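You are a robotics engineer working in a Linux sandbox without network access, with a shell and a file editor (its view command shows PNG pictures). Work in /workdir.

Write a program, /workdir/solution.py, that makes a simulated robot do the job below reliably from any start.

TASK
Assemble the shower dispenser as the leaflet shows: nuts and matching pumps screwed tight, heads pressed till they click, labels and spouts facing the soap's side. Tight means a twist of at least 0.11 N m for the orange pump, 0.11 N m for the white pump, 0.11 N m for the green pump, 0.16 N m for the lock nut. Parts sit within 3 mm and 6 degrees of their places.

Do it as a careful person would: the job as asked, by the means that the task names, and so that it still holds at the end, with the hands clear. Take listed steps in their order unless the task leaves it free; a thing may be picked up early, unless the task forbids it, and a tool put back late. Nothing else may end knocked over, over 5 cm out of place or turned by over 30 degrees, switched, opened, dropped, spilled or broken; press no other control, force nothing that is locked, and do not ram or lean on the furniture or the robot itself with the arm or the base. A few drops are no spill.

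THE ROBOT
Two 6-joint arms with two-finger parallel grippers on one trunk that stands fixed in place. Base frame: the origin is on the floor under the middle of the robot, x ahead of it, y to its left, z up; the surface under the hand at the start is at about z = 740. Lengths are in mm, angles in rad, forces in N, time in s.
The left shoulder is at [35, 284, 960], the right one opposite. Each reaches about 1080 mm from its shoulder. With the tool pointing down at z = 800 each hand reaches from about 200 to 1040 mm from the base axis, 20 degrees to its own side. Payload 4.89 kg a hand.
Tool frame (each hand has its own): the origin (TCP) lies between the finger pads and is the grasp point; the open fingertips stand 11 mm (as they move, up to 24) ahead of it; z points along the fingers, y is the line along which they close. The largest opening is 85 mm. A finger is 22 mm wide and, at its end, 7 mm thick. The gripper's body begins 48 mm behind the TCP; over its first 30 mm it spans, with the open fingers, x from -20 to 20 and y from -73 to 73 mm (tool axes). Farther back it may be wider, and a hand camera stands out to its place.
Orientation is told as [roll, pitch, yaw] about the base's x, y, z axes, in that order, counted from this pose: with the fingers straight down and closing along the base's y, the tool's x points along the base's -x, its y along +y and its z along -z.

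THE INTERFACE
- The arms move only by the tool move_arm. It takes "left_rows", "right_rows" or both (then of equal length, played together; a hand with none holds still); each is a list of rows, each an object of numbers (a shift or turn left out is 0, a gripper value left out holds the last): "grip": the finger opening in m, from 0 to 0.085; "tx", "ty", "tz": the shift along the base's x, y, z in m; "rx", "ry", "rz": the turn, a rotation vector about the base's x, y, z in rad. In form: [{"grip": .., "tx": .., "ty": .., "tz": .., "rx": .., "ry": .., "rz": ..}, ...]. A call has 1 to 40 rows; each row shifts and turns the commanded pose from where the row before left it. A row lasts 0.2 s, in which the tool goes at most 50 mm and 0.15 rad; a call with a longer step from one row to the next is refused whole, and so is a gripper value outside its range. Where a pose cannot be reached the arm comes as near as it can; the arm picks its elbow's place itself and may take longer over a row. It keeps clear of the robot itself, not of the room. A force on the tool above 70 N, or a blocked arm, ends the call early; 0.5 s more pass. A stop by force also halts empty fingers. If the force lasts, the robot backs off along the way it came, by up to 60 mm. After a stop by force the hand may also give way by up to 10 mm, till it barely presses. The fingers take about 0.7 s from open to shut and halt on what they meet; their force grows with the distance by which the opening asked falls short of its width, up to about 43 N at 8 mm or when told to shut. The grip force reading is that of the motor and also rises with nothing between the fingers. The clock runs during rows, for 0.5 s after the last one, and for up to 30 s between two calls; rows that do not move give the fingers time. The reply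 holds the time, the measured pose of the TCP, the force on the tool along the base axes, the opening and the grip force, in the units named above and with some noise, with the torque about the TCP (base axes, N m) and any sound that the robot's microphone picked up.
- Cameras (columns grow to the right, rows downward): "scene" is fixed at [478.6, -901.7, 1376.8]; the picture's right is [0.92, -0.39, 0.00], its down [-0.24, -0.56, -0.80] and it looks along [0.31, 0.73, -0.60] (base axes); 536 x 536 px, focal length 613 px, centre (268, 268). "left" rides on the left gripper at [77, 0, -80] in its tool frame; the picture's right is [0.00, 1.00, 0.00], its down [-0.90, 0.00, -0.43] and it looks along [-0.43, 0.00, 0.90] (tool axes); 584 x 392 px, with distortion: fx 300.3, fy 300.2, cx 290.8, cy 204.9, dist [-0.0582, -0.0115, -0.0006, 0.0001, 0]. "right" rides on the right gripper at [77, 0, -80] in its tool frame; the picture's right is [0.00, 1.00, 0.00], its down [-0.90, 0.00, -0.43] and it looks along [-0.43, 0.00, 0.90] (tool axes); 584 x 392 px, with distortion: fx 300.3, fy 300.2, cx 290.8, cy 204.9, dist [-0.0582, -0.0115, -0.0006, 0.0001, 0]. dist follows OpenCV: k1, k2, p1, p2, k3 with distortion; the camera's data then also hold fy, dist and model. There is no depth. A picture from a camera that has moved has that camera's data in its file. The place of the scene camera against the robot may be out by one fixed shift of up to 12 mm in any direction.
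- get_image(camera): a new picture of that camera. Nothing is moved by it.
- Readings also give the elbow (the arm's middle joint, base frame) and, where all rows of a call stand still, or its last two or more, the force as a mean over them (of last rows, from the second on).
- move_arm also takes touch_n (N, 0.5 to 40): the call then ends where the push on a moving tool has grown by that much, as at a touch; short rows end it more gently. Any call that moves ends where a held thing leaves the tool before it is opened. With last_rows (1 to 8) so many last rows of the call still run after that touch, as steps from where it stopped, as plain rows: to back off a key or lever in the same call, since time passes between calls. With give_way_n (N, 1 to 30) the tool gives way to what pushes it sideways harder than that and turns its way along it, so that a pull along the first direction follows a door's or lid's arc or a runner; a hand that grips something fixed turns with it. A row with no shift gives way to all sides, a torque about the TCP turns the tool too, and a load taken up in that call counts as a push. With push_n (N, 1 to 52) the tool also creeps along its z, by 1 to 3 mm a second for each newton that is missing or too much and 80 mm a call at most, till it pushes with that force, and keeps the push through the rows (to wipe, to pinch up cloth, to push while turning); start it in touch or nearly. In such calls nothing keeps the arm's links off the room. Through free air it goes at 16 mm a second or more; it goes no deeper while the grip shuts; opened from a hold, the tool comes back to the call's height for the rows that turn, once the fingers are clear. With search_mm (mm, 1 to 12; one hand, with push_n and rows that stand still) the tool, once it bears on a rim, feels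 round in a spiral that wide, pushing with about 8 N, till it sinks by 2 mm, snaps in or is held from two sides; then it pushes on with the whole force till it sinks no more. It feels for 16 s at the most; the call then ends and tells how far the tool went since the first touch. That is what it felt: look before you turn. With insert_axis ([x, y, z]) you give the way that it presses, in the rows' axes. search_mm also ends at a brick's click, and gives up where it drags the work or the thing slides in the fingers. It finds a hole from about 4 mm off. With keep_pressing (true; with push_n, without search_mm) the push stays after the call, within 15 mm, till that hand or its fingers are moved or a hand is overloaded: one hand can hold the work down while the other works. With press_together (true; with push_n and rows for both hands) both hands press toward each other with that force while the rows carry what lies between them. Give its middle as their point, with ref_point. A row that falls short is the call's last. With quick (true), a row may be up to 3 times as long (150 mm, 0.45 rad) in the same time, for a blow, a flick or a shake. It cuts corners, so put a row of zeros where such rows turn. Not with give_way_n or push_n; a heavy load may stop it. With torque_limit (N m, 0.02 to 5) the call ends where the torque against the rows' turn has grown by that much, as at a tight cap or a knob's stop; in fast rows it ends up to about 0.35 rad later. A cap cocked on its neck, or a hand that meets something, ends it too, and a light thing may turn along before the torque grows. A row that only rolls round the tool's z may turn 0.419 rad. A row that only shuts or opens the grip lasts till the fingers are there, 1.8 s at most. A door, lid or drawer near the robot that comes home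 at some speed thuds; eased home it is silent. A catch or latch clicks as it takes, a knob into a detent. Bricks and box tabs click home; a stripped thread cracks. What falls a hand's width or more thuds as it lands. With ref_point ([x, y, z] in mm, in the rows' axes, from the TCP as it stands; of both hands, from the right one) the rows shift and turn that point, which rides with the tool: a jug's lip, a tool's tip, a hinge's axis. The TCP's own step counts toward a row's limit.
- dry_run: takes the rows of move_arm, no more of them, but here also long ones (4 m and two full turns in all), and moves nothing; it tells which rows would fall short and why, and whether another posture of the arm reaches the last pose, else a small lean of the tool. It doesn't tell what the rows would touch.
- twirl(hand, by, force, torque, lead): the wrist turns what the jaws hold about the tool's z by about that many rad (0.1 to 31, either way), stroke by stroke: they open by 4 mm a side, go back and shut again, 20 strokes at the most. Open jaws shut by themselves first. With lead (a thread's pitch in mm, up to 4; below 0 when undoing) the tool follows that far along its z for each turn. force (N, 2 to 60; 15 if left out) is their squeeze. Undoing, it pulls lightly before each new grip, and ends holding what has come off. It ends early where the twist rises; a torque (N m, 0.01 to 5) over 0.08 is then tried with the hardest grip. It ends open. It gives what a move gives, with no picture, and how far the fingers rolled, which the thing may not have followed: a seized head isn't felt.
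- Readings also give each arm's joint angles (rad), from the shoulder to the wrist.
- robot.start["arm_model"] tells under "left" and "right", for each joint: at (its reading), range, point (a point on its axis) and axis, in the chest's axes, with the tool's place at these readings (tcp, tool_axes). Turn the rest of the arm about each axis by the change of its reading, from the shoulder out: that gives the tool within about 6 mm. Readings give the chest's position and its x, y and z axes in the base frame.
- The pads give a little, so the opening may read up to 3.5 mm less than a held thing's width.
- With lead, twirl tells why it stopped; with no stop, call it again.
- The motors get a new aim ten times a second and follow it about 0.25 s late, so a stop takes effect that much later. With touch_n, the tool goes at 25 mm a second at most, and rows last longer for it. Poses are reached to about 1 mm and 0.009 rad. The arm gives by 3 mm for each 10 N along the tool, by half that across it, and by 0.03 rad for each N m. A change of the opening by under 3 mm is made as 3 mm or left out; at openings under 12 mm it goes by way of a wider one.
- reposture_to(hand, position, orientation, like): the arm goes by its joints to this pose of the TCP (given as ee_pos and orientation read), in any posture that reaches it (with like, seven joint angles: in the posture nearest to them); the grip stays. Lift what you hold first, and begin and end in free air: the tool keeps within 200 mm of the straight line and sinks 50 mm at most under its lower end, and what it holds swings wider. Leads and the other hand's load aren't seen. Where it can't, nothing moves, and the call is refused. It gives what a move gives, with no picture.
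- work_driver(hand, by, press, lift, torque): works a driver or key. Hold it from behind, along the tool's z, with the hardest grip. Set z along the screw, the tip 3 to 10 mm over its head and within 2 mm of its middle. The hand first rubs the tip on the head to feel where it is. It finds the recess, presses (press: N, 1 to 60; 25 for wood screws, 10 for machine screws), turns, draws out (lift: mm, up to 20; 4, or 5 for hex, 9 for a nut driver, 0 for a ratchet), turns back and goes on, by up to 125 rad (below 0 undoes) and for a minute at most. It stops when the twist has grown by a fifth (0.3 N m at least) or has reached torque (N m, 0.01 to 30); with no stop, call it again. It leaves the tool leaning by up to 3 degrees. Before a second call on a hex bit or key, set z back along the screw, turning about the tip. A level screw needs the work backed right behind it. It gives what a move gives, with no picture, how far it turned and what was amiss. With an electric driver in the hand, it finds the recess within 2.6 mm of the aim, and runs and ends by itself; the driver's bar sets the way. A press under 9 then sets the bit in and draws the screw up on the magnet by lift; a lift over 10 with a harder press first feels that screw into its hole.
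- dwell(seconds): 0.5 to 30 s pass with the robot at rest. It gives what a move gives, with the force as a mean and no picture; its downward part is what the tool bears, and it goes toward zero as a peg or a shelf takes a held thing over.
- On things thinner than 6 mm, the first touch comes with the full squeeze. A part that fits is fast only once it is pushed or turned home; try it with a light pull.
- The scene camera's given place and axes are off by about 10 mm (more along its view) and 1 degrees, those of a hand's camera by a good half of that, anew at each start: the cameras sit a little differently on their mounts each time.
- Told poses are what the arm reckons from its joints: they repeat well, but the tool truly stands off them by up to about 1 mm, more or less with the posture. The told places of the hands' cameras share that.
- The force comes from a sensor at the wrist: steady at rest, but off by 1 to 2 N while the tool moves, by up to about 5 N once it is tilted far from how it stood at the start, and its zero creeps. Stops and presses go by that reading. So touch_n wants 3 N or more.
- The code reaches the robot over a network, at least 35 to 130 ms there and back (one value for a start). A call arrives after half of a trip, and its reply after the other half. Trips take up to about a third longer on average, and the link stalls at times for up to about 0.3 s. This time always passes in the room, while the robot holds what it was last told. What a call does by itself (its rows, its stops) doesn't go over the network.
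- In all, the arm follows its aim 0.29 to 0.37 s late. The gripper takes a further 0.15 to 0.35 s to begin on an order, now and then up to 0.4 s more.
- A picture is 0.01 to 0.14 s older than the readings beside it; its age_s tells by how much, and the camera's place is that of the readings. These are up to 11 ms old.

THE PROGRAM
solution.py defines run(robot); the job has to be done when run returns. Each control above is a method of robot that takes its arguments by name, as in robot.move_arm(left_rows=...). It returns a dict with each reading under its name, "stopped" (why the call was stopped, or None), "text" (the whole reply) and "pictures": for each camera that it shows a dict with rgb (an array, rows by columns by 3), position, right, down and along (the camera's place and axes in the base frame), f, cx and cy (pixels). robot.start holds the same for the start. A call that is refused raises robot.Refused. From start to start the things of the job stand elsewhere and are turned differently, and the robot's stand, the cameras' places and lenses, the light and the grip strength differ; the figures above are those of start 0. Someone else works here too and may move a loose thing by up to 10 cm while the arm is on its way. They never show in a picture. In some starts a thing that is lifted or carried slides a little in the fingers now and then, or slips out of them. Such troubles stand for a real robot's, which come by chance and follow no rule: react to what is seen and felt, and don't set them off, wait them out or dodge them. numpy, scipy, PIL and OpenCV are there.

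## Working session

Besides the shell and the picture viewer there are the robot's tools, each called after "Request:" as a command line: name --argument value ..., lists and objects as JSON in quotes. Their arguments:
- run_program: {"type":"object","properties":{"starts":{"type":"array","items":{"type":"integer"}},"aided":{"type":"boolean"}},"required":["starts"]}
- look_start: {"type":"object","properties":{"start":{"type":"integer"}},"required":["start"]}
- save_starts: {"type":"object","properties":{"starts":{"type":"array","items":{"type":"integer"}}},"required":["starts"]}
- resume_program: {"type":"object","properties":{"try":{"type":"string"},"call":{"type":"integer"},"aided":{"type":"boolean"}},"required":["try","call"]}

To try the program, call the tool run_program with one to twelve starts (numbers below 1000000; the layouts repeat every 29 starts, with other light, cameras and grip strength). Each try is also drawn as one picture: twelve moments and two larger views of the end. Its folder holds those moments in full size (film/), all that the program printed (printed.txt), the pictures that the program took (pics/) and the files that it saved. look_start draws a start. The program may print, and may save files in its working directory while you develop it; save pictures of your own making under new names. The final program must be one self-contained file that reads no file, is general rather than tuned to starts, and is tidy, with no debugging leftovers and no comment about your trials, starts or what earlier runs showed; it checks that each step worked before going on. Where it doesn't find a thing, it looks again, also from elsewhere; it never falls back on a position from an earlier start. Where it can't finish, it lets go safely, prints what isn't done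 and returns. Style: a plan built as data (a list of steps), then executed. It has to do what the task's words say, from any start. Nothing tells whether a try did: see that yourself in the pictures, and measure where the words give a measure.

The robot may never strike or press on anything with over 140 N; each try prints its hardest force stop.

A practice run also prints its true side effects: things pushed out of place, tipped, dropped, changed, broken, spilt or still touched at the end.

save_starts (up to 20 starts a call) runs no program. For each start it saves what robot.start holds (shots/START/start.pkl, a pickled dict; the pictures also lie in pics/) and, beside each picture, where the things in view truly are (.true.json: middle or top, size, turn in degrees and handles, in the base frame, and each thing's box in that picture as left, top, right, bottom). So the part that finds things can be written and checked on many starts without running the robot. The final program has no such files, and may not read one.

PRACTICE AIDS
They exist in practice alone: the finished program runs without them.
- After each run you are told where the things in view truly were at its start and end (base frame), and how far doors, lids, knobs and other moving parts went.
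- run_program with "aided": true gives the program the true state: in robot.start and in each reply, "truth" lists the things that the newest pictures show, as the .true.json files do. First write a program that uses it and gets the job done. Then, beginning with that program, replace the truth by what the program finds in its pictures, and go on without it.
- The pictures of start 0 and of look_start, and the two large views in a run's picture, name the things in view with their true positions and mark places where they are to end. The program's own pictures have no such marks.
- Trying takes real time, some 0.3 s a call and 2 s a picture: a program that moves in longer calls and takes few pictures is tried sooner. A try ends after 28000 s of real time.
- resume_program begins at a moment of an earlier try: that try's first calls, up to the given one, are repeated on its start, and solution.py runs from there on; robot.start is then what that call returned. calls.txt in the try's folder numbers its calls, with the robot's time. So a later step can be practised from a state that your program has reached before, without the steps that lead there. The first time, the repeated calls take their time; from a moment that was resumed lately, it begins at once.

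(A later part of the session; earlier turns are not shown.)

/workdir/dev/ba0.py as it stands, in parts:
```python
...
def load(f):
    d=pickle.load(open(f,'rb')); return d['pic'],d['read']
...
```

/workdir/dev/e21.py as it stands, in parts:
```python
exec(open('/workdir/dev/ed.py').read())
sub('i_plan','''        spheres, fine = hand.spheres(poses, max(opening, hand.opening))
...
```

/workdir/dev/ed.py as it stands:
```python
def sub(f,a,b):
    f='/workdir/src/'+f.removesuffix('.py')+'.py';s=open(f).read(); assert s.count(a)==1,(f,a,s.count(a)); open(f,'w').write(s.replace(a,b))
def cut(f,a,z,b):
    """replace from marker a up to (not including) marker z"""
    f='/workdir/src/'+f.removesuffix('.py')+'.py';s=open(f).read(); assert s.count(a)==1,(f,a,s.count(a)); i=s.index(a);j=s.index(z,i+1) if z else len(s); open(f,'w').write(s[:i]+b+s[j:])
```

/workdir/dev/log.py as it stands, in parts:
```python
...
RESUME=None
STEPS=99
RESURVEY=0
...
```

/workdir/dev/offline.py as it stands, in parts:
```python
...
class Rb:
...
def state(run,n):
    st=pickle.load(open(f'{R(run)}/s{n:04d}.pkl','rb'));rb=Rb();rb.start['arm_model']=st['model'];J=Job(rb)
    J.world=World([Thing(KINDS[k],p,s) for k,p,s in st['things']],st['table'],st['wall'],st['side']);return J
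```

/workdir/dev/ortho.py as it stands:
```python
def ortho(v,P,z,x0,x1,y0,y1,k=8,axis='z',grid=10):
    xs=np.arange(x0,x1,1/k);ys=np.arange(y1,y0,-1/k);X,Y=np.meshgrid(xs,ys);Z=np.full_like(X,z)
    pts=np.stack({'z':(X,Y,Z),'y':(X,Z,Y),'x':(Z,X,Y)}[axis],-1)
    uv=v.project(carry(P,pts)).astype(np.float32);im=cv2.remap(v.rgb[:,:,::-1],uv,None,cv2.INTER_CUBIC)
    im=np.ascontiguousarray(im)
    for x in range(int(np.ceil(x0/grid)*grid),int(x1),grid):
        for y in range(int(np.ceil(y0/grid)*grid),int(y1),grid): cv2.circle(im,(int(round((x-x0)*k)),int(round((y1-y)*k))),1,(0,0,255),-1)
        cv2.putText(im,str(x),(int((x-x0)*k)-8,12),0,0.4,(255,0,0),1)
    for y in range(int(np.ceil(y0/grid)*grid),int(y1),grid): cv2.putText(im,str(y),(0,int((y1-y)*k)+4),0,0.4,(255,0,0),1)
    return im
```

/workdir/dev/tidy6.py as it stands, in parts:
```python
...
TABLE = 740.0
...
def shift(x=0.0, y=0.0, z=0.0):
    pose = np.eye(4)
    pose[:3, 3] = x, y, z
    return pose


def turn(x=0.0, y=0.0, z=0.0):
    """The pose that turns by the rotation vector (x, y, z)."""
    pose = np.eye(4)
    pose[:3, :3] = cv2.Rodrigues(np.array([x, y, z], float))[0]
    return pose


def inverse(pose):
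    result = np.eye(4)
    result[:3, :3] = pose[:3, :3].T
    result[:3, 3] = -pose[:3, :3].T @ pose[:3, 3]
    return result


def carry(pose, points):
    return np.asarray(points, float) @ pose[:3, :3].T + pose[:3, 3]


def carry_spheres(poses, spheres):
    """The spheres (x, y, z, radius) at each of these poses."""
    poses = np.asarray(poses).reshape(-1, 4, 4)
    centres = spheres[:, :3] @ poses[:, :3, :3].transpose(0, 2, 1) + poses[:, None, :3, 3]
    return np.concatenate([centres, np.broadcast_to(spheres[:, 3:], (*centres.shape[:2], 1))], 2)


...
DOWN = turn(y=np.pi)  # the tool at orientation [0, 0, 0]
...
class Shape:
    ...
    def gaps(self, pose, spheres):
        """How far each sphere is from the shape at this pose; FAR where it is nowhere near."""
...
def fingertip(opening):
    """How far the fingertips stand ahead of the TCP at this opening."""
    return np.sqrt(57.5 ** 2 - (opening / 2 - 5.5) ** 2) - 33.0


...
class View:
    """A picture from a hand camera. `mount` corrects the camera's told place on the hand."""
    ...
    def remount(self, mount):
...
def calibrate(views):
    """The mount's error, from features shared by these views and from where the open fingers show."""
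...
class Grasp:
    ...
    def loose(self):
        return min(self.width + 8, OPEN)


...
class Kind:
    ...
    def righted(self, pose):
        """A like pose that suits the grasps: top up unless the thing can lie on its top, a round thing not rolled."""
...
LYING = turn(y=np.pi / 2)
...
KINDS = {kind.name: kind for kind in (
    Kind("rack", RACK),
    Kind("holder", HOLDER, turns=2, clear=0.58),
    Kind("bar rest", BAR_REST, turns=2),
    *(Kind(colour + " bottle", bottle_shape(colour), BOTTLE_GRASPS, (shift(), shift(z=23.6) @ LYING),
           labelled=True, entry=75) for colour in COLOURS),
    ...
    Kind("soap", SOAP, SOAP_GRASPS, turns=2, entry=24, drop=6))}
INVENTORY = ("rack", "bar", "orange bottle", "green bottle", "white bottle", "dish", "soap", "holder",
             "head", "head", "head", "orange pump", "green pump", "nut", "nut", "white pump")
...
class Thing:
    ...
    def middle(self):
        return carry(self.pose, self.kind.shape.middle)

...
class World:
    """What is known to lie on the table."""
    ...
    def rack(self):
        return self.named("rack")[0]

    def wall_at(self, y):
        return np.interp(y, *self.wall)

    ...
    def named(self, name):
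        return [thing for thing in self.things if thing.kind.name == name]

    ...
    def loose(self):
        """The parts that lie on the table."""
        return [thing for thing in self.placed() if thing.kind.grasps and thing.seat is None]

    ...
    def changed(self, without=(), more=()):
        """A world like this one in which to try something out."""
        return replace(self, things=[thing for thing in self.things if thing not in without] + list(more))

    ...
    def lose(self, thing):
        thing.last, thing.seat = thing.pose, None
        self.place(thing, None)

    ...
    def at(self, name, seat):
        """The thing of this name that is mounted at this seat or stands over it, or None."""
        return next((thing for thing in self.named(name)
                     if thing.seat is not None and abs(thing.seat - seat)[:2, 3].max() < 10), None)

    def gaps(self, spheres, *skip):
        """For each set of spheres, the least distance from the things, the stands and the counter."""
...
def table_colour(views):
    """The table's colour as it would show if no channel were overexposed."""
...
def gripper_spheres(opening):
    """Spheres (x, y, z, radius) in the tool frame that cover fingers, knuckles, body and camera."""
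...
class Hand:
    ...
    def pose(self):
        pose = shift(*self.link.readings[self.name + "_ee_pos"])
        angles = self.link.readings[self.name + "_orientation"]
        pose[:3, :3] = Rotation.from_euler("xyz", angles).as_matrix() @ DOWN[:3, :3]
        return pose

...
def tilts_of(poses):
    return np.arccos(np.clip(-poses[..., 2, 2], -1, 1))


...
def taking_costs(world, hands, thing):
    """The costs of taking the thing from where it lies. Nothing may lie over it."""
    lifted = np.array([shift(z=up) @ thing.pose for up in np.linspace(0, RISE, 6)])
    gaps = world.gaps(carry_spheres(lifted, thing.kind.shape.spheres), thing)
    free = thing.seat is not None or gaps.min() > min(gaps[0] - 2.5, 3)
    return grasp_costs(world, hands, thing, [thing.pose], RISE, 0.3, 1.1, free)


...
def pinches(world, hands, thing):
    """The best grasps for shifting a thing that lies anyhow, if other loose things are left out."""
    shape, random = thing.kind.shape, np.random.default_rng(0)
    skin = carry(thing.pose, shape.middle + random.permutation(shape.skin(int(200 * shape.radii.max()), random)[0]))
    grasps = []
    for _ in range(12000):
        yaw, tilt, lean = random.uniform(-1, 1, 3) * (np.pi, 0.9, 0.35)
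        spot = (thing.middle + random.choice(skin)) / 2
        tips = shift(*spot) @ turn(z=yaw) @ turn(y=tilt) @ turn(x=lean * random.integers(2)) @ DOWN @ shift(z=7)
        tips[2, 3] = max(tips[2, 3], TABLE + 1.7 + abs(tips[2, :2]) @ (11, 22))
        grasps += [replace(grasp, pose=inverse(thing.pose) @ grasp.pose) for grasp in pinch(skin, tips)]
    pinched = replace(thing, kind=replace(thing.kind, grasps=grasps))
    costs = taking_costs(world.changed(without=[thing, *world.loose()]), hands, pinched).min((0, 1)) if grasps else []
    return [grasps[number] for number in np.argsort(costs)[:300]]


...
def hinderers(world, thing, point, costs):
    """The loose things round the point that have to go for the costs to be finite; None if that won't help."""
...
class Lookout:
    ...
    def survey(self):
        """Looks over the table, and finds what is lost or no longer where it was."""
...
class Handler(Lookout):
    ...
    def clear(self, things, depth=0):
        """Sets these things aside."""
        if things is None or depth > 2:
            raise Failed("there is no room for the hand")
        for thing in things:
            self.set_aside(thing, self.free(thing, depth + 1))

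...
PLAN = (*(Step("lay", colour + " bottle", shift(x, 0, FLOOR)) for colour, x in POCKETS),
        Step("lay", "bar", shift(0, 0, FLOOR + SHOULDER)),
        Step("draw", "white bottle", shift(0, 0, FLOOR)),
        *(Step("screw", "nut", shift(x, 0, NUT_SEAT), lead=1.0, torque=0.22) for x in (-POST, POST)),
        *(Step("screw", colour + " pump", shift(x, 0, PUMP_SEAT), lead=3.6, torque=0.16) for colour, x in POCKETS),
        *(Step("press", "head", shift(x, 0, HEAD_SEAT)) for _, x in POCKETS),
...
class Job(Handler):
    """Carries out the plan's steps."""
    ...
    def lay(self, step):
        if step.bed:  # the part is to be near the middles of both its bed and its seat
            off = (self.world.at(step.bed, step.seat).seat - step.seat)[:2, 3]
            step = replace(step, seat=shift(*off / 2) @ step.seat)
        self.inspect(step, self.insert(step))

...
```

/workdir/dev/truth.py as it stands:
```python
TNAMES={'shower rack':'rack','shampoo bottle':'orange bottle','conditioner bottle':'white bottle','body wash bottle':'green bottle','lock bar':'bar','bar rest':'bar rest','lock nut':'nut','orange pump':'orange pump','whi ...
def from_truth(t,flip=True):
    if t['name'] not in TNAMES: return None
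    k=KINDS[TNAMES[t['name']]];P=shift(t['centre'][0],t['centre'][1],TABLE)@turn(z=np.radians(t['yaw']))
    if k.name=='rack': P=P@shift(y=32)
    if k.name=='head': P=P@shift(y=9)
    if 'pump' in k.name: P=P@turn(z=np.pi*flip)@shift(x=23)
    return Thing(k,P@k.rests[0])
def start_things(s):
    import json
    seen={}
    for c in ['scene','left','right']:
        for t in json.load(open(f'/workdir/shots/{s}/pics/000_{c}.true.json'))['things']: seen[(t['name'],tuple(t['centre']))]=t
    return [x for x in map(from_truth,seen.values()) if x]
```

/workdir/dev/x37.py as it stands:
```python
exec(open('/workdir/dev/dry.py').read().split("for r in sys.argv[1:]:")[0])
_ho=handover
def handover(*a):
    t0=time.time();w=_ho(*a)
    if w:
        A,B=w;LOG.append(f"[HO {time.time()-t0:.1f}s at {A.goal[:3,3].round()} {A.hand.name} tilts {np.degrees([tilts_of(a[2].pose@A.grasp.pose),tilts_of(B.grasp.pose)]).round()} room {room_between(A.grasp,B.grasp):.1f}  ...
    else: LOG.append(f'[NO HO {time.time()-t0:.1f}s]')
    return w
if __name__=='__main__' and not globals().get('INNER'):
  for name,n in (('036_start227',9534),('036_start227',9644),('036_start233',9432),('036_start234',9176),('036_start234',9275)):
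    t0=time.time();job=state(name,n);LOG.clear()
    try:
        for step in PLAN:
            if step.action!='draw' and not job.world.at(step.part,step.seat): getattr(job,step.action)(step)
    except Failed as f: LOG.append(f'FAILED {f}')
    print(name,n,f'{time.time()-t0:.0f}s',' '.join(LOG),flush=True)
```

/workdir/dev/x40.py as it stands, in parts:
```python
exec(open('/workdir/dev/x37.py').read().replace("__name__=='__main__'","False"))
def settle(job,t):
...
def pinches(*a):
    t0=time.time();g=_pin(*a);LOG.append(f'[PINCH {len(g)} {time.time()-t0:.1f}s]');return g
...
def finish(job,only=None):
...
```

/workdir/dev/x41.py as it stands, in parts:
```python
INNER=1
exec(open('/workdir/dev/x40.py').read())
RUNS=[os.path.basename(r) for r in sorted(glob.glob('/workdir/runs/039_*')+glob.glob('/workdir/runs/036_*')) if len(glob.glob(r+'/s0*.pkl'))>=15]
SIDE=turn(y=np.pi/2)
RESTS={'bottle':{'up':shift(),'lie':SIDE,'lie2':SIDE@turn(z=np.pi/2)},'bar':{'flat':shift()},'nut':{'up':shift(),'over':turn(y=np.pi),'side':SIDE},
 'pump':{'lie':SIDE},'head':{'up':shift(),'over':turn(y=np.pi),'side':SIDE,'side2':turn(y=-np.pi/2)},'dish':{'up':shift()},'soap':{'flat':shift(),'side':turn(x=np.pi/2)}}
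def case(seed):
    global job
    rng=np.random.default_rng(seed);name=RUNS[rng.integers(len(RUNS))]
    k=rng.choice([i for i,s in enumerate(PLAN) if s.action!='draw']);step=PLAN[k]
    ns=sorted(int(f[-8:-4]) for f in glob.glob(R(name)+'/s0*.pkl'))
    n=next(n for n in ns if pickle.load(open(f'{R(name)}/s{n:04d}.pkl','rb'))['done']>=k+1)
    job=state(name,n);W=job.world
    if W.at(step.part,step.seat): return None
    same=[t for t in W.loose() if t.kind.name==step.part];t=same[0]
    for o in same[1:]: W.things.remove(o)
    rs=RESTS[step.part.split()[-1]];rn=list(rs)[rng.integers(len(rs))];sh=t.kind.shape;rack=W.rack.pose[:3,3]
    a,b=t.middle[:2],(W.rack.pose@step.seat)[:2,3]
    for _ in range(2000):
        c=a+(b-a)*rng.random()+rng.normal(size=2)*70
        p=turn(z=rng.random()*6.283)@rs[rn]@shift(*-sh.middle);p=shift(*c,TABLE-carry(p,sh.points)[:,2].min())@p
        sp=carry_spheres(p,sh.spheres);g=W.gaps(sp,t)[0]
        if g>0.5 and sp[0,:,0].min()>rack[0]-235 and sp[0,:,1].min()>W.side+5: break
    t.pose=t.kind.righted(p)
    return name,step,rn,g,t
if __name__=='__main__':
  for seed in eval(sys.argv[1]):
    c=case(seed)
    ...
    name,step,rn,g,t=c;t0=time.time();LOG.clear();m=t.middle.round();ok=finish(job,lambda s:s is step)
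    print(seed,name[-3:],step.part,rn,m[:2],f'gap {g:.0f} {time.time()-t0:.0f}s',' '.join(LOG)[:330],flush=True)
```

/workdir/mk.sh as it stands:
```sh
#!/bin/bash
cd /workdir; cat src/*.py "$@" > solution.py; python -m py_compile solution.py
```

View /workdir/pics/m.png

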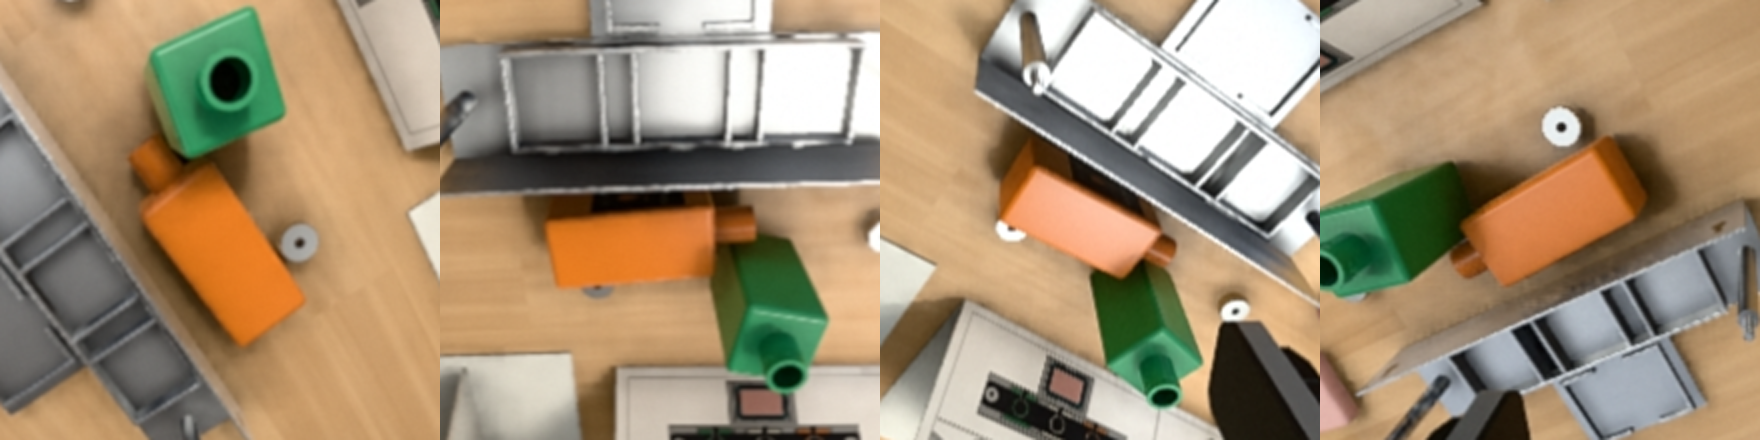

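```bash
cd /workdir; export OMP_NUM_THREADS=1 OPENBLAS_NUM_THREADS=1; cat > dev/x48.py <<'E'
INNER=1
exec(open('/workdir/dev/x40.py').read())
def c283():
    global job
    job=state('042_start254',50);W=job.world
    o=W.named('orange bottle')[0];sh=o.kind.shape
    o.pose=shift(875,16,TABLE+23.6)@turn(z=np.radians(94))@LYING@shift(*-sh.middle)
    n=min(W.named('nut'),key=lambda t:abs(t.pose[1,3]+29));n.pose=shift(918,-22,TABLE)
    return job,o,n
if __name__=='__main__' and len(sys.argv)>1:
    job,o,n=c283();W=job.world;H=job.hands
    print([(t.kind.name,t.pose[:3,3].round()) for t in W.loose() if np.linalg.norm(t.middle-o.middle)<200], W.wall_at(0))
    bare=W.changed(without=W.loose())
    c=taking_costs(bare,H,o).min((0,1));print('bare',[(g.width,round(g.cost,1),np.degrees(tilts_of(o.pose@g.pose)).round()) for g,x in zip(o.kind.grasps,c) if np.isfinite(x)])
    print('hinder',hinderers(W,o,o.middle,lambda w:taking_costs(w,H,o)))
    t0=time.time();ok=finish(job,lambda s:s.part=='orange bottle');print(ok,LOG,time.time()-t0)
E
python dev/x48.py 1 2>&1 | cut -c1-900
```

```text
[('orange bottle', array([879., -47., 764.])), ('green bottle', array([912.,  83., 740.])), ('nut', array([889., 169., 740.])), ('nut', array([918., -22., 740.]))] 1005.0
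bare []
hinder None
True ['[PINCH 300 4.6s]', 'gB:l', '(w52 c4.7 tilts [33. 60.] goalz [0. 0. 1.])', 'oB:l', '<the orange bottle lay awkwardly>', 'oB:l'] 11.172674655914307
```

Request:
save_starts --starts '[283]'

```text
shots/283: start.pkl, pics/000_scene.true.json, pics/000_right.true.json, pics/000_left.true.json
```

```bash
cd /workdir; ls runs/044_start283/pics/*.png | xargs -n1 basename | head -34 | tr '\n' ' '; cat runs/044_start283/pics/132_left.json
```

```text
000_left.png 000_right.png 000_scene.png 004_right.png 006_right.png 009_right.png 011_right.png 014_right.png 016_right.png 019_right.png 021_right.png 024_right.png 026_right.png 029_right.png 031_right.png 035_left.png 038_left.png 040_left.png 043_left.png 045_left.png 048_left.png 050_left.png 053_left.png 055_left.png 058_left.png 060_left.png 063_left.png 067_left.png 069_left.png 074_left.png 083_right.png 085_right.png 087_right.png 090_right.png {"position": [865.4, 96.6, 1120.7], "right": [0.8215, -0.5703, 0.0035], "down": [-0.5162, -0.741, 0.4294], "along": [-0.2423, -0.3544, -0.9031], "f": 300.3, "cx": 290.8, "cy": 204.9, "fy": 300.2, "dist": [-0.0582, -0.0115, -0.0006, 0.0001, 0], "model": "radial", "age_s": 0.105}xargs: basename: terminated by signal 13
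```

```bash
cd /workdir; export OMP_NUM_THREADS=1 OPENBLAS_NUM_THREADS=1; cat > dev/x49.py <<'E'
exec(open('/workdir/dev/offline.py').read())
import json
def note(*w):
    if os.environ.get('V'): print('   ',*w)
def tidy_views(run,start):
    J=Job(Rb(start));rb=Rb(start).start;cams={}
    for h in J.hands: cams[h.name]=inverse(h.pose)@View(rb['pictures'][h.name],h.pose,85,np.eye(4)).told
    V=[]
    for f in sorted(glob.glob(run+'/pics/*.png'))[3:]:
        p=json.load(open(f[:-4]+'.json'));p['rgb']=cv2.imread(f)[:,:,::-1].copy();h=f[:-4].split('_')[-1]
        T=shift(*p['position']);T[:3,:3]=Rotation.from_matrix(np.stack([p[a] for a in('right','down','along')],1)).as_matrix()
        v=View(p,T@inverse(cams[h]),85.1,np.eye(4));v.hand=h;V.append(v)
        if len(V)>=27+24*2: break
    for h in J.hands:
        h.mount=calibrate([v for v in V[:24] if v.hand==h.name]);w=table_colour([v for v in V[:24] if v.hand==h.name])
        for v in V:
            if v.hand==h.name: v.remount(h.mount);v.wood=w
    return J,V
J,V=tidy_views('/workdir/runs/044_start283',283);J.look_at=lambda *a:[]
J.tour=lambda:list(V[:24]);J.survey();W=J.world
o=W.named('orange bottle')[0];W.lose(o);o.last=shift(860,-20,800)
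J.tour=lambda:list(V[27:51]);J.survey()
for t in W.things: print(t.kind.name,None if t.pose is None else (t.middle.round(1),t.pose[:3,2].round(2)))
pickle.dump(dict(things=[(t.kind.name,t.pose,t.seat) for t in W.things],mounts=[h.mount for h in J.hands],wall=W.wall,side=W.side,table=W.table,tours=2,n=60,done=1,model=Rb(283).start['arm_model']),open('/workdir/runs/044_start283/s0060.pkl','wb'))
E
python dev/x49.py; cat > dev/x50.py <<'E'
INNER=1
exec(open('/workdir/dev/x40.py').read())
job=state('044_start283',60);W=job.world;H=job.hands;o=W.named('orange bottle')[0]
import traceback
try: job.lay(PLAN[0])
except Failed: traceback.print_exc()
print(LOG)
E
python dev/x50.py 2>&1 | cut -c1-300
```

```text
rack (array([762.3,  35.2, 802.6]), array([0., 0., 1.]))
bar (array([645.5, 213.2, 754. ]), array([0., 0., 1.]))
orange bottle (array([874. ,  16. , 764.2]), array([-0.06,  1.  ,  0.  ]))
green bottle (array([910.6,  83.4, 803. ]), array([0., 0., 1.]))
white bottle (array([ 815.2, -273.2,  803. ]), array([0., 0., 1.]))
dish (array([831.1, 347.6, 748. ]), array([0., 0., 1.]))
soap (array([828.5, 258.4, 750.8]), array([0., 0., 1.]))
holder (array([ 678. , -224.2,  777. ]), array([0., 0., 1.]))
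head (array([669.7, 388.1, 750.4]), array([0., 0., 1.]))
head (array([908.1, 345. , 750.4]), array([0., 0., 1.]))
head (array([739.5, 244.8, 750.4]), array([0., 0., 1.]))
orange pump (array([ 615.1, -232.8,  754.8]), array([-0.54, -0.84,  0.  ]))
green pump (array([ 770.5, -409.1,  754.5]), array([-0.98,  0.18,  0.02]))
nut (array([887.1, 169.9, 747. ]), array([0., 0., 1.]))
nut (array([917. , -22.2, 747. ]), array([0., 0., 1.]))
white pump (array([ 702.8, -380.3,  755.7]), array([-1.  ,  0.1 , -0.01]))
bar rest (array([645.5, 213.2, 746. ]), array([0., 0., 1.]))
Traceback (most recent call last):
  File "/workdir/dev/x50.py", line 5, in <module>
    try: job.lay(PLAN[0])
         ~~~~~~~^^^^^^^^^
  File "<string>", line 2142, in lay
  File "<string>", line 2066, in insert
  File "<string>", line 2052, in bring
  File "<string>", line 1950, in fetch
  File "<string>", line 1864, in free
  File "<string>", line 1888, in dislodge
  File "<string>", line 1865, in free
  File "<string>", line 1853, in clear
Failed: there is no room for the hand
['[PINCH 300 4.7s]']
```

```bash
cd /workdir; export OMP_NUM_THREADS=1 OPENBLAS_NUM_THREADS=1; cat > dev/x51.py <<'E'
INNER=1
exec(open('/workdir/dev/x40.py').read())
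job=state('044_start283',60);W=job.world;H=job.hands;o=W.named('orange bottle')[0]
print(W.wall_at(np.array([-100,0,100])))
G=pinches(W,H,o);o.kind=replace(o.kind,grasps=G)
bare=W.changed(without=W.loose());c=taking_costs(bare,H,o).min((0,1));print('finite',np.isfinite(c).sum())
for g,x in zip(G,c):
    if np.isfinite(x): T=o.pose@g.pose;print(g.width,round(x,1),T[:3,3].round(),T[:3,2].round(2),T[:3,1].round(2))
import inspect
o.kind=KINDS['orange bottle']
# hand-made grasps across the body, leaning away from the wall
for back in (0,0.1,0.2):
  for tilt in (0,0.4,0.8,-0.4,-0.8):
    row=[]
    for depth in (6,10,15,20):
        T=shift(*o.middle[:2],TABLE+47.2-depth)@turn(z=np.arctan2(o.pose[1,2],o.pose[0,2]))@turn(y=tilt)@turn(x=back)@DOWN@shift(z=-fingertip(47.4))
        row.append([round(float(bare.gaps(carry_spheres(T@shift(z=-b),gripper_spheres(op)))[0]),1) for op,b in((47.4,0),(55.4,0),(61.4,0))])
    print(back,tilt,row)
E
python dev/x51.py 2>&1 | cut -c1-200
```

```text
[ 985.  1002.5 1002.5]
finite 0
0 0 [[4.3, 0.6, -1.9], [1.8, -0.3, -2.5], [-2.8, -3.1, -5.0], [-7.0, -7.5, -6.5]]
0 0.4 [[1.8, -0.1, -3.1], [-2.0, -2.9, -3.8], [-6.5, -6.6, -7.3], [-10.3, -11.5, -10.4]]
0 0.8 [[-8.1, -8.3, -7.7], [-11.2, -12.3, -11.3], [-12.5, -16.6, -16.0], [-12.5, -16.6, -16.2]]
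0 -0.4 [[2.5, 1.1, -1.8], [-1.1, -1.4, -2.9], [-5.2, -6.0, -5.5], [-8.4, -10.5, -10.4]]
0 -0.8 [[-5.5, -7.1, -7.2], [-7.7, -10.4, -11.1], [-8.4, -12.3, -15.2], [-8.4, -12.3, -15.3]]
0.1 0 [[7.3, 4.1, 1.4], [6.6, 3.3, 0.7], [2.7, 1.7, 0.4], [-1.1, -2.0, -2.2]]
0.1 0.4 [[6.4, 2.8, 0.6], [3.0, 2.0, -0.3], [-1.1, -1.7, -2.4], [-4.6, -6.1, -6.0]]
0.1 0.8 [[-3.4, -4.4, -4.2], [-6.0, -7.9, -8.1], [-7.8, -11.3, -12.8], [-7.9, -11.8, -14.7]]
0.1 -0.4 [[7.6, 4.2, 1.9], [4.3, 3.5, 1.2], [0.5, -0.5, -0.6], [-2.6, -4.5, -5.0]]
0.1 -0.8 [[-0.1, -2.0, -2.6], [-2.2, -4.7, -5.9], [-3.4, -6.9, -9.1], [-3.5, -7.2, -10.0]]
0.2 0 [[9.9, 6.3, 3.6], [9.9, 6.3, 3.6], [8.2, 6.3, 3.6], [4.7, 3.8, 3.0]]
0.2 0.4 [[9.4, 5.8, 3.1], [8.1, 5.6, 3.1], [4.3, 3.6, 2.8], [1.2, -0.3, -0.6]]
0.2 0.8 [[1.6, 0.3, -0.0], [-0.7, -2.7, -3.5], [-2.6, -5.6, -7.2], [-2.9, -6.6, -9.3]]
0.2 -0.4 [[10.4, 6.8, 4.2], [9.7, 6.8, 4.2], [6.2, 5.2, 4.2], [3.3, 1.6, 1.0]]
0.2 -0.8 [[5.4, 3.6, 2.7], [3.5, 1.1, -0.1], [2.0, -1.0, -2.9], [1.8, -1.8, -4.3]]
```

```bash
cd /workdir; export OMP_NUM_THREADS=1 OPENBLAS_NUM_THREADS=1; cat > dev/x52.py <<'E'
exec(open('/workdir/dev/x41.py').read().replace("if __name__=='__main__':\n  for seed","if False:\n  for seed"))
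def near_case(seed):
    """the part lies close behind or beside the rack"""
    global job
    rng=np.random.default_rng(seed);name=RUNS[rng.integers(len(RUNS))]
    k=rng.choice([i for i,s in enumerate(PLAN) if s.action!='draw'],p=None if seed>=1000 else [1/3]*3+[0]*11);step=PLAN[k]
    ns=sorted(int(f[-8:-4]) for f in glob.glob(R(name)+'/s0*.pkl'))
    n=next(n for n in ns if pickle.load(open(f'{R(name)}/s{n:04d}.pkl','rb'))['done']>=k+1)
    job=state(name,n);W=job.world
    if W.at(step.part,step.seat): return None
    same=[t for t in W.loose() if t.kind.name==step.part];t=same[0]
    for o in same[1:]: W.things.remove(o)
    rs=RESTS[step.part.split()[-1]];rn=list(rs)[rng.integers(len(rs))];sh=t.kind.shape;rack=W.rack.pose[:3,3]
    for _ in range(4000):
        c=carry(W.rack.pose,(rng.uniform(-170,170),rng.uniform(-130,130),0))[:2]
        p=turn(z=rng.random()*6.283)@rs[rn]@shift(*-sh.middle);p=shift(*c,TABLE-carry(p,sh.points)[:,2].min())@p
        sp=carry_spheres(p,sh.spheres);g=W.gaps(sp,t)[0]
        if g>0.5 and World([W.rack]).gaps(sp)[0]<24.9: break
    t.pose=t.kind.righted(p)
    return name,step,rn,g,t
if __name__=='__main__':
  for seed in eval(sys.argv[1]):
    c=near_case(seed)
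    if not c: continue
    name,step,rn,g,t=c;t0=time.time();LOG.clear();m=carry(inverse(job.world.rack.pose),t.middle).round();d=(inverse(job.world.rack.pose)@t.pose)[:3,2].round(1);ok=finish(job,lambda s:s is step)
    print(seed,name[-3:],step.part,rn,m[:2],d,f'gap {g:.0f} {time.time()-t0:.0f}s',' '.join(LOG)[:230],flush=True)
E
(timeout 560 python dev/x52.py 'range(0,60)' > /tmp/old_a.txt 2>&1 & timeout 560 python dev/x52.py 'range(1000,1060)' > /tmp/old_b.txt 2>&1; wait); wc -l /tmp/old_?.txt; grep -h -c PINCH /tmp/old_?.txt; grep -h -E "FAILED|Error" /tmp/old_?.txt | cut -c1-220
```

```text
   60 /tmp/old_a.txt
   60 /tmp/old_b.txt
  120 total
2
12
38 228 orange bottle lie [-74.  72.] [-1.  -0.1  0. ] gap 10 5s [PINCH 300 4.8s] <there is no room for the hand> FAILED
1010 239 white bottle lie2 [66. 90.] [ 1.  -0.2  0. ] gap 6 5s [PINCH 300 4.6s] <there is no room for the hand> FAILED
1032 232 dish up [77. 78.] [0. 0. 1.] gap 15 5s [PINCH 300 4.2s] <there is no room for the hand> FAILED
1056 239 dish up [84. 75.] [0. 0. 1.] gap 7 5s [PINCH 300 4.2s] <there is no room for the hand> FAILED
```

```bash
cd /workdir; export OMP_NUM_THREADS=1 OPENBLAS_NUM_THREADS=1; grep -h PINCH /tmp/old_?.txt | cut -c1-200; python - <<'E'
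exec(open('/workdir/dev/ed.py').read())
sub('i_plan',"spot = (thing.middle + random.choice(skin)) / 2","spot = thing.middle + (random.choice(skin) - thing.middle) * random.choice((0.5, 1.0))")
sub('i_plan',"for _ in range(12000):","for _ in range(24000):")
E
L=$(grep -h PINCH /tmp/old_?.txt | cut -d' ' -f1 | tr '\n' ','); echo; (python dev/x50.py 2>&1 | tail -3 | cut -c1-300 & python dev/x52.py "[$L]" | cut -c1-200; wait)
```

```text
5 239 green bottle lie2 [57. 93.] [-0.8 -0.5  0. ] gap 14 18s [PINCH 300 4.6s] (w52 c4.5 tilts [23. 23.] goalz [-0.02  1.    0.  ]) gB:r <the green bottle lay awkwardly> gB:l gB:r
38 228 orange bottle lie [-74.  72.] [-1.  -0.1  0. ] gap 10 5s [PINCH 300 4.8s] <there is no room for the hand> FAILED
1010 239 white bottle lie2 [66. 90.] [ 1.  -0.2  0. ] gap 6 5s [PINCH 300 4.6s] <there is no room for the hand> FAILED
1013 228 head over [85. 72.] [-0. -0. -1.] gap 24 23s [NO HO 0.1s] [PINCH 300 4.9s] (w16.5 c1.0 tilts [0. 0.] goalz [ 0.  0. -1.]) head:r <the head lay awkwardly> [HO 1.4s at [ 733.    7. 1000.] right
1015 239 nut up [-64. -46.] [0. 0. 1.] gap 2 13s [PINCH 300 7.5s] (w24 c1.4 tilts [23. 23.] goalz [0. 0. 1.]) nut:l <the nut lay awkwardly> nut:r nut:r
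1024 239 nut side [ 62. -70.] [0.8 0.6 0. ] gap 4 25s [PINCH 300 7.0s] (w14 c0.9 tilts [17. 17.] goalz [-0.45 -0.89  0.  ]) nut:r <the nut lay awkwardly> nut:l nut:l nut:l
1032 232 dish up [77. 78.] [0. 0. 1.] gap 15 5s [PINCH 300 4.2s] <there is no room for the hand> FAILED
1034 239 soap side [23. 54.] [0.1 1.  0. ] gap 5 20s [PINCH 300 4.5s] (w62 c3.5 tilts [8. 8.] goalz [-0.8  0.6  0. ]) soap:r <the soap lay awkwardly> soap:r
1035 228 nut side [ 78. -69.] [ 1. -0.  0.] gap 21 42s [PINCH 300 10.1s] (w14 c0.8 tilts [8. 8.] goalz [-0.83 -0.55  0.  ]) nut:l <the nut lay awkwardly> nut:l nut:l
1038 232 nut over [42. 65.] [ 0.  0. -1.] gap 18 42s [PINCH 300 4.7s] (w24 c1.3 tilts [7. 7.] goalz [-0. -0. -1.]) nut:r <the nut lay awkwardly> [HO 3.0s at [ 668. -197.  920.] left tilts [30. 45.] ro
1040 232 head up [ 2. 61.] [0. 0. 1.] gap 14 8s [PINCH 300 5.4s] (w24 c1.4 tilts [6. 6.] goalz [0. 0. 1.]) head:r <the head lay awkwardly> head:r
1048 239 head side2 [150. -73.] [-1.   0.2  0. ] gap 7 21s [PINCH 300 6.6s] (w22 c1.2 tilts [13. 13.] goalz [0.67 0.75 0.  ]) head:l <the head lay awkwardly> [HO 0.0s at [771.   7. 920.] right tilts [
1053 232 head side [161.  31.] [ 0.2 -1.   0. ] gap 4 26s [PINCH 300 5.0s] (w20 c1.1 tilts [19. 19.] goalz [-0.78  0.63  0.  ]) head:r <the head lay awkwardly> [HO 0.1s at [688.   3. 920.] left tilts 
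1056 239 dish up [84. 75.] [0. 0. 1.] gap 7 5s [PINCH 300 4.2s] <there is no room for the hand> FAILED

  File "<string>", line 1898, in dislodge
Failed: the orange bottle lay awkwardly
['[PINCH 300 9.8s]', '(w48 c4.8 tilts [24. 24.] goalz [ 0.89 -0.45  0.  ])', 'oB:l']
5 239 green bottle lie2 [57. 93.] [-0.8 -0.5  0. ] gap 14 22s [PINCH 300 9.3s] (w48 c3.4 tilts [14. 14.] goalz [-0.02  1.    0.  ]) gB:r <the green bottle lay awkwardly> gB:l gB:r
38 228 orange bottle lie [-74.  72.] [-1.  -0.1  0. ] gap 10 14s [PINCH 300 9.3s] (w24 c4.5 tilts [51. 42.] goalz [0. 0. 1.]) oB:l <the orange bottle lay awkwardly> oB:l
1010 239 white bottle lie2 [66. 90.] [ 1.  -0.2  0. ] gap 6 16s [PINCH 300 9.6s] (w48 c3.3 tilts [35. 56.] goalz [0. 0. 1.]) wB:r <the white bottle lay awkwardly> wB:l wB:r
1013 228 head over [85. 72.] [-0. -0. -1.] gap 24 26s [NO HO 0.1s] [PINCH 300 8.7s] (w16 c1.2 tilts [4. 4.] goalz [ 0.  0. -1.]) head:r <the head lay awkwardly> [HO 1.4s at [ 733.    7. 1000.] right t
1015 239 nut up [-64. -46.] [0. 0. 1.] gap 2 20s [PINCH 300 14.5s] (w24 c1.5 tilts [23. 23.] goalz [0. 0. 1.]) nut:l <the nut lay awkwardly> nut:r nut:r
1024 239 nut side [ 62. -70.] [0.8 0.6 0. ] gap 4 31s [PINCH 300 14.6s] (w14 c1.0 tilts [18. 18.] goalz [-0.45 -0.89  0.  ]) nut:r <the nut lay awkwardly> nut:l nut:l nut:l
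1032 232 dish up [77. 78.] [0. 0. 1.] gap 15 8s [PINCH 300 7.6s] <there is no room for the hand> FAILED
1034 239 soap side [23. 54.] [0.1 1.  0. ] gap 5 46s [PINCH 300 9.8s] (w60 c3.8 tilts [8. 8.] goalz [-0.6 -0.8  0. ]) soap:r <the soap lay awkwardly> [PINCH 300 11.0s] (w22 c1.3 tilts [12. 12.] goalz 
1035 228 nut side [ 78. -69.] [ 1. -0.  0.] gap 21 53s [PINCH 300 19.2s] (w14 c0.7 tilts [7. 7.] goalz [-0.83 -0.55  0.  ]) nut:l <the nut lay awkwardly> nut:l nut:l
1038 232 nut over [42. 65.] [ 0.  0. -1.] gap 18 48s [PINCH 300 9.4s] (w24 c1.2 tilts [7. 7.] goalz [-0. -0. -1.]) nut:r <the nut lay awkwardly> [HO 2.9s at [ 668. -197.  920.] left tilts [30. 45.] ro
1040 232 head up [ 2. 61.] [0. 0. 1.] gap 14 14s [PINCH 300 11.2s] (w24 c1.5 tilts [6. 6.] goalz [0. 0. 1.]) head:r <the head lay awkwardly> head:r
1048 239 head side2 [150. -73.] [-1.   0.2  0. ] gap 7 29s [PINCH 300 13.0s] (w22 c1.3 tilts [21. 21.] goalz [0.67 0.75 0.  ]) head:l <the head lay awkwardly> [HO 0.0s at [771.   7. 920.] right tilts 
1053 232 head side [161.  31.] [ 0.2 -1.   0. ] gap 4 31s [PINCH 300 10.3s] (w20 c1.1 tilts [22. 22.] goalz [-0.78  0.63  0.  ]) head:r <the head lay awkwardly> [HO 0.1s at [688.   3. 920.] left tilts
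1056 239 dish up [84. 75.] [0. 0. 1.] gap 7 12s [PINCH 300 8.2s] (w54 c4.1 tilts [34. 34.] goalz [0. 0. 1.]) dish:r <the dish lay awkwardly> dish:l
```

```bash
cd /workdir; cat dev/res.sh; ./mk.sh dev/log.py; sed -i 's/^STEPS=99/STEPS=2/' solution.py; grep -n "^STEPS\|^RESUME" solution.py
```

```text
#!/bin/bash
# usage: res.sh [run-prefix call]  -> builds a logging solution, resuming from that state if given
cd /workdir
if [ -n "$1" ]; then f=$(ls /workdir/runs/$1*/s$(printf %04d $2).pkl | head -1); sed -i "s#^RESUME=.*#RESUME='$f'#" dev/log.py; echo $f; else sed -i "s#^RESUME=.*#RESUME=None#" dev/log.py; fi
sed -i "s#^RESURVEY=.*#RESURVEY=${3:-0}#" dev/log.py
sed -i "s#^STEPS=.*#STEPS=${4:-99}#" dev/log.py
./mk.sh dev/log.py
2207:RESUME=None
2208:STEPS=2
```

Request:
resume_program --try "runs/044_start283" --call 66 --aided false

```text
start 283: the program ran to its end; ended at 567 s after 186 calls; force stops 0; side effects: none; picture: runs/046_start283/film.png
truly, at the start (base frame, mm): shower rack middle [763.0, 35.0, 803.0], turned -90.0 degrees; shampoo bottle middle [875.0, -165.0, 803.0], turned -41.0 degrees; conditioner bottle middle [815.0, -273.0, 803.0], turned 167.0 degrees; body wash bottle middle [912.0, 84.0, 803.0], turned 168.0 degrees; lock bar middle [646.0, 213.0, 754.0], turned -86.0 degrees; teal soap dish middle [833.0, 348.0, 748.0], turned -93.0 degrees; pink soap middle [829.0, 259.0, 751.0], turned -8.0 degrees; orange pump middle [615.0, -233.0, 754.0], turned 147.0 degrees; pump head middle [909.0, 345.0, 750.0], turned 175.0 degrees; white pump middle [703.0, -380.0, 754.0], turned -6.0 degrees; pump head middle [670.0, 388.0, 750.0], turned -109.0 degrees; green pump middle [771.0, -409.0, 754.0], turned -11.0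 degrees; pump head middle [740.0, 245.0, 750.0], turned 116.0 degrees; lock nut middle [888.0, 170.0, 747.0], turned -139.0 degrees; lock nut middle [913.0, -29.0, 747.0], turned -177.0 degrees; bar rest middle [646.0, 213.0, 746.0], turned -86.0 degrees
truly, at the end (base frame, mm): shower rack middle [763.0, 35.0, 803.0], turned -90.0 degrees; shampoo bottle middle [794.0, 107.0, 809.0], turned -91.0 degrees; conditioner bottle middle [815.0, -273.0, 803.0], turned 167.0 degrees; body wash bottle middle [912.0, 84.0, 803.0], turned 168.0 degrees; lock bar middle [646.0, 213.0, 754.0], turned -86.0 degrees; teal soap dish middle [833.0, 348.0, 748.0], turned -93.0 degrees; pink soap middle [829.0, 259.0, 751.0], turned -8.0 degrees; orange pump middle [615.0, -233.0, 754.0], turned 147.0 degrees; pump head middle [909.0, 345.0, 750.0], turned 175.0 degrees; white pump middle [703.0, -380.0, 754.0], turned -6.0 degrees; pump head middle [670.0, 388.0, 750.0], turned -109.0 degrees; green pump middle [771.0, -409.0, 754.0], turned -11.0 degrees; pump head middle [740.0, 245.0, 750.0], turned 116.0 degrees; lock nut middle [888.0, 170.0, 747.0], turned -139.0 degrees; lock nut middle [918.0, -22.0, 747.0], turned 175.0 degrees
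[65] Mishap: the orange bottle lay awkwardly
calls 186, real 591s, cpu 75s
```

```bash
cd /workdir; grep -v -E "guess|verify" runs/046_start283/log.txt | sed -n '18,80p' | cut -c1-170
```

```text
[49 250s] found nut (array([917.3, -22.3, 740. ]), -1)
[49 250s] found white pump (array([ 680. , -378.2,  755.2]), 173)
[49 250s] ===== make_room
[49 250s] ===== lay lay the orange bottle at x = -72 mm of the rack
[49 250s] take orange bottle right tilts 0.26 0.26 width 48 to [600. -69. 764.]
[54 298s] measure orange bottle 2 [ 0.66 -0.3   2.15] [-0.01  0.03 -0.  ] 0.96
[56 302s] feel None [ 0.27 -0.58 -0.08] [-0.1  0.9  0.6]
[57 303s] gripped orange bottle 46.8 [-0.4  0.5  2.3] [ 0.49 -0.37 -0.68]
[61 312s]   seen orange bottle [ 1.43 -0.08  1.1 ] [-0.    0.06 -0.  ] 0.57 apart 3.86 SLID
[63 316s] feel stopped in row 9 (right hand): the force on the tool changed [ 0.16 -0.37  5.84] [ 0.   0.1 -1.5]
Mishap: the orange bottle lay awkwardly
[116 411s] found orange bottle (array([599.2, -69.6, 763.7]), -101)
[116 411s] label orange bottle [-0.02   nan  1.51  0.  ]
[116 411s] take orange bottle right tilts 0.53 1.05 width 47.4 to [663. -65. 740.]
[121 436s] measure orange bottle 2 [-0.33 -0.57  3.81] [ 0.02  0.01 -0.  ] 0.88
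[123 439s] feel None [ 0.05 -0.53 -0.38] [0.2 0.5 0.8]
[124 441s] gripped orange bottle 46.0 [0.3 0.1 1.7] [-0.18 -0.64  0.1 ]
[128 448s]   seen orange bottle [-0.83  0.23  1.51] [ 0.   -0.03 -0.  ] 0.79 apart 0.38 
[130 452s] feel stopped in row 8 (right hand): the force on the tool changed [-0.16 -0.    3.42] [-0.5 -1.4  1. ]
[132 455s] take orange bottle left tilts 0.0 0.0 width 47.4 to [794. 107. 746.]
[137 473s] measure orange bottle 2 [ 6.74 -0.46  0.  ] [0.   0.   0.01] 0.88
[139 476s] feel None [-0.05 -0.24  0.56] [ 0.6 -0.2  0.8]
[140 478s] gripped orange bottle 46.0 [-0.1  0.6  2.1] [ 0.15 -0.24 -0.76]
[144 484s]   seen orange bottle [-0.7   0.62  6.05] [-0. -0.  0.] 0.89 apart 2.64 SLID
[146 489s]   seen orange bottle [-0.09  0.22  5.84] [-0. -0.  0.] 0.89 apart 2.69 SLID
[148 493s] feel stopped in row 9 (left hand): the force on the tool changed  [ 0.01 -0.59  9.2 ] [ 0.4 -0.5 -1.6]
[150 496s] take orange bottle left tilts 0.0 0.0 width 47.4 to [794. 107. 746.]
[154 503s] measure orange bottle 2 [ 0.32 -0.83  0.  ] [0.   0.   0.01] 0.87
[156 506s] feel None [ 0.03 -0.01 -0.04] [0.9 0.  0.3]
[157 508s] gripped orange bottle 46.0 [1.1 0.1 0.9] [-0.03  0.09 -0.46]
[161 514s]   seen orange bottle [-1.18  0.67  5.67] [-0.   -0.01  0.  ] 0.88 apart 2.41 SLID
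[163 519s]   seen orange bottle [-0.18  0.08  5.47] [-0. -0.  0.] 0.87 apart 2.45 SLID
[165 523s] feel stopped in row 10 (left hand): the force on the tool changed [ 0.49 -0.7   8.9 ] [ 0.8 -0.7 -1.6]
[167 526s] take orange bottle left tilts 0.0 0.0 width 47.4 to [794. 107. 746.]
[171 533s] measure orange bottle 2 [ 0.26 -0.54  0.  ] [0. 0. 0.] 0.87
[173 537s] feel None [ 0.37 -0.07  0.06] [ 1.2 -0.3  0.4]
[174 538s] gripped orange bottle 46.0 [0.5 0.  0.8] [-0.18  0.03 -0.16]
[178 544s]   seen orange bottle [-1.15  0.65  0.62] [-0.  0.  0.] 0.96 apart 0.64 
[178 544s] measure rack 1 [0.21 0.01 0.  ] [ 0.  0. -0.] 0.95
[180 552s] feel stopped in row 27 (left hand): the force on the tool changed [-0.25 -0.1   3.1 ] [ 0.8 -0.8 -1.9]
[180 552s] lowered [-0.23 -0.06  0.1 ]
[185 560s] measure rack 2 [ 0.16 -0.1   0.  ] [0. 0. 0.] 0.87
[185 560s] inspect orange bottle 2 [ 0.19 -0.99  0.  ] [ 0.    0.   -0.01] 0.89 tipped 0.003
```

```bash
cd /workdir; python dev/tidy.py | tail -2; diff dev/tidy6.py solution.py; grep -n -E "open\(|pickle|note\(|import time|import os" solution.py; python -c "import solution" && rm -rf src_old7 && cp -r src src_old7 && cp solution.py dev/tidy7.py; md5sum solution.py
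```

```text
unused def press
undefined set() lines 2182
1521c1521
<     for _ in range(12000):
---
>     for _ in range(24000):
1523c1523
<         spot = (thing.middle + random.choice(skin)) / 2
---
>         spot = thing.middle + (random.choice(skin) - thing.middle) * random.choice((0.5, 1.0))
fbdbbcc4ca7e4b4e4854ce3048388201  solution.py
```

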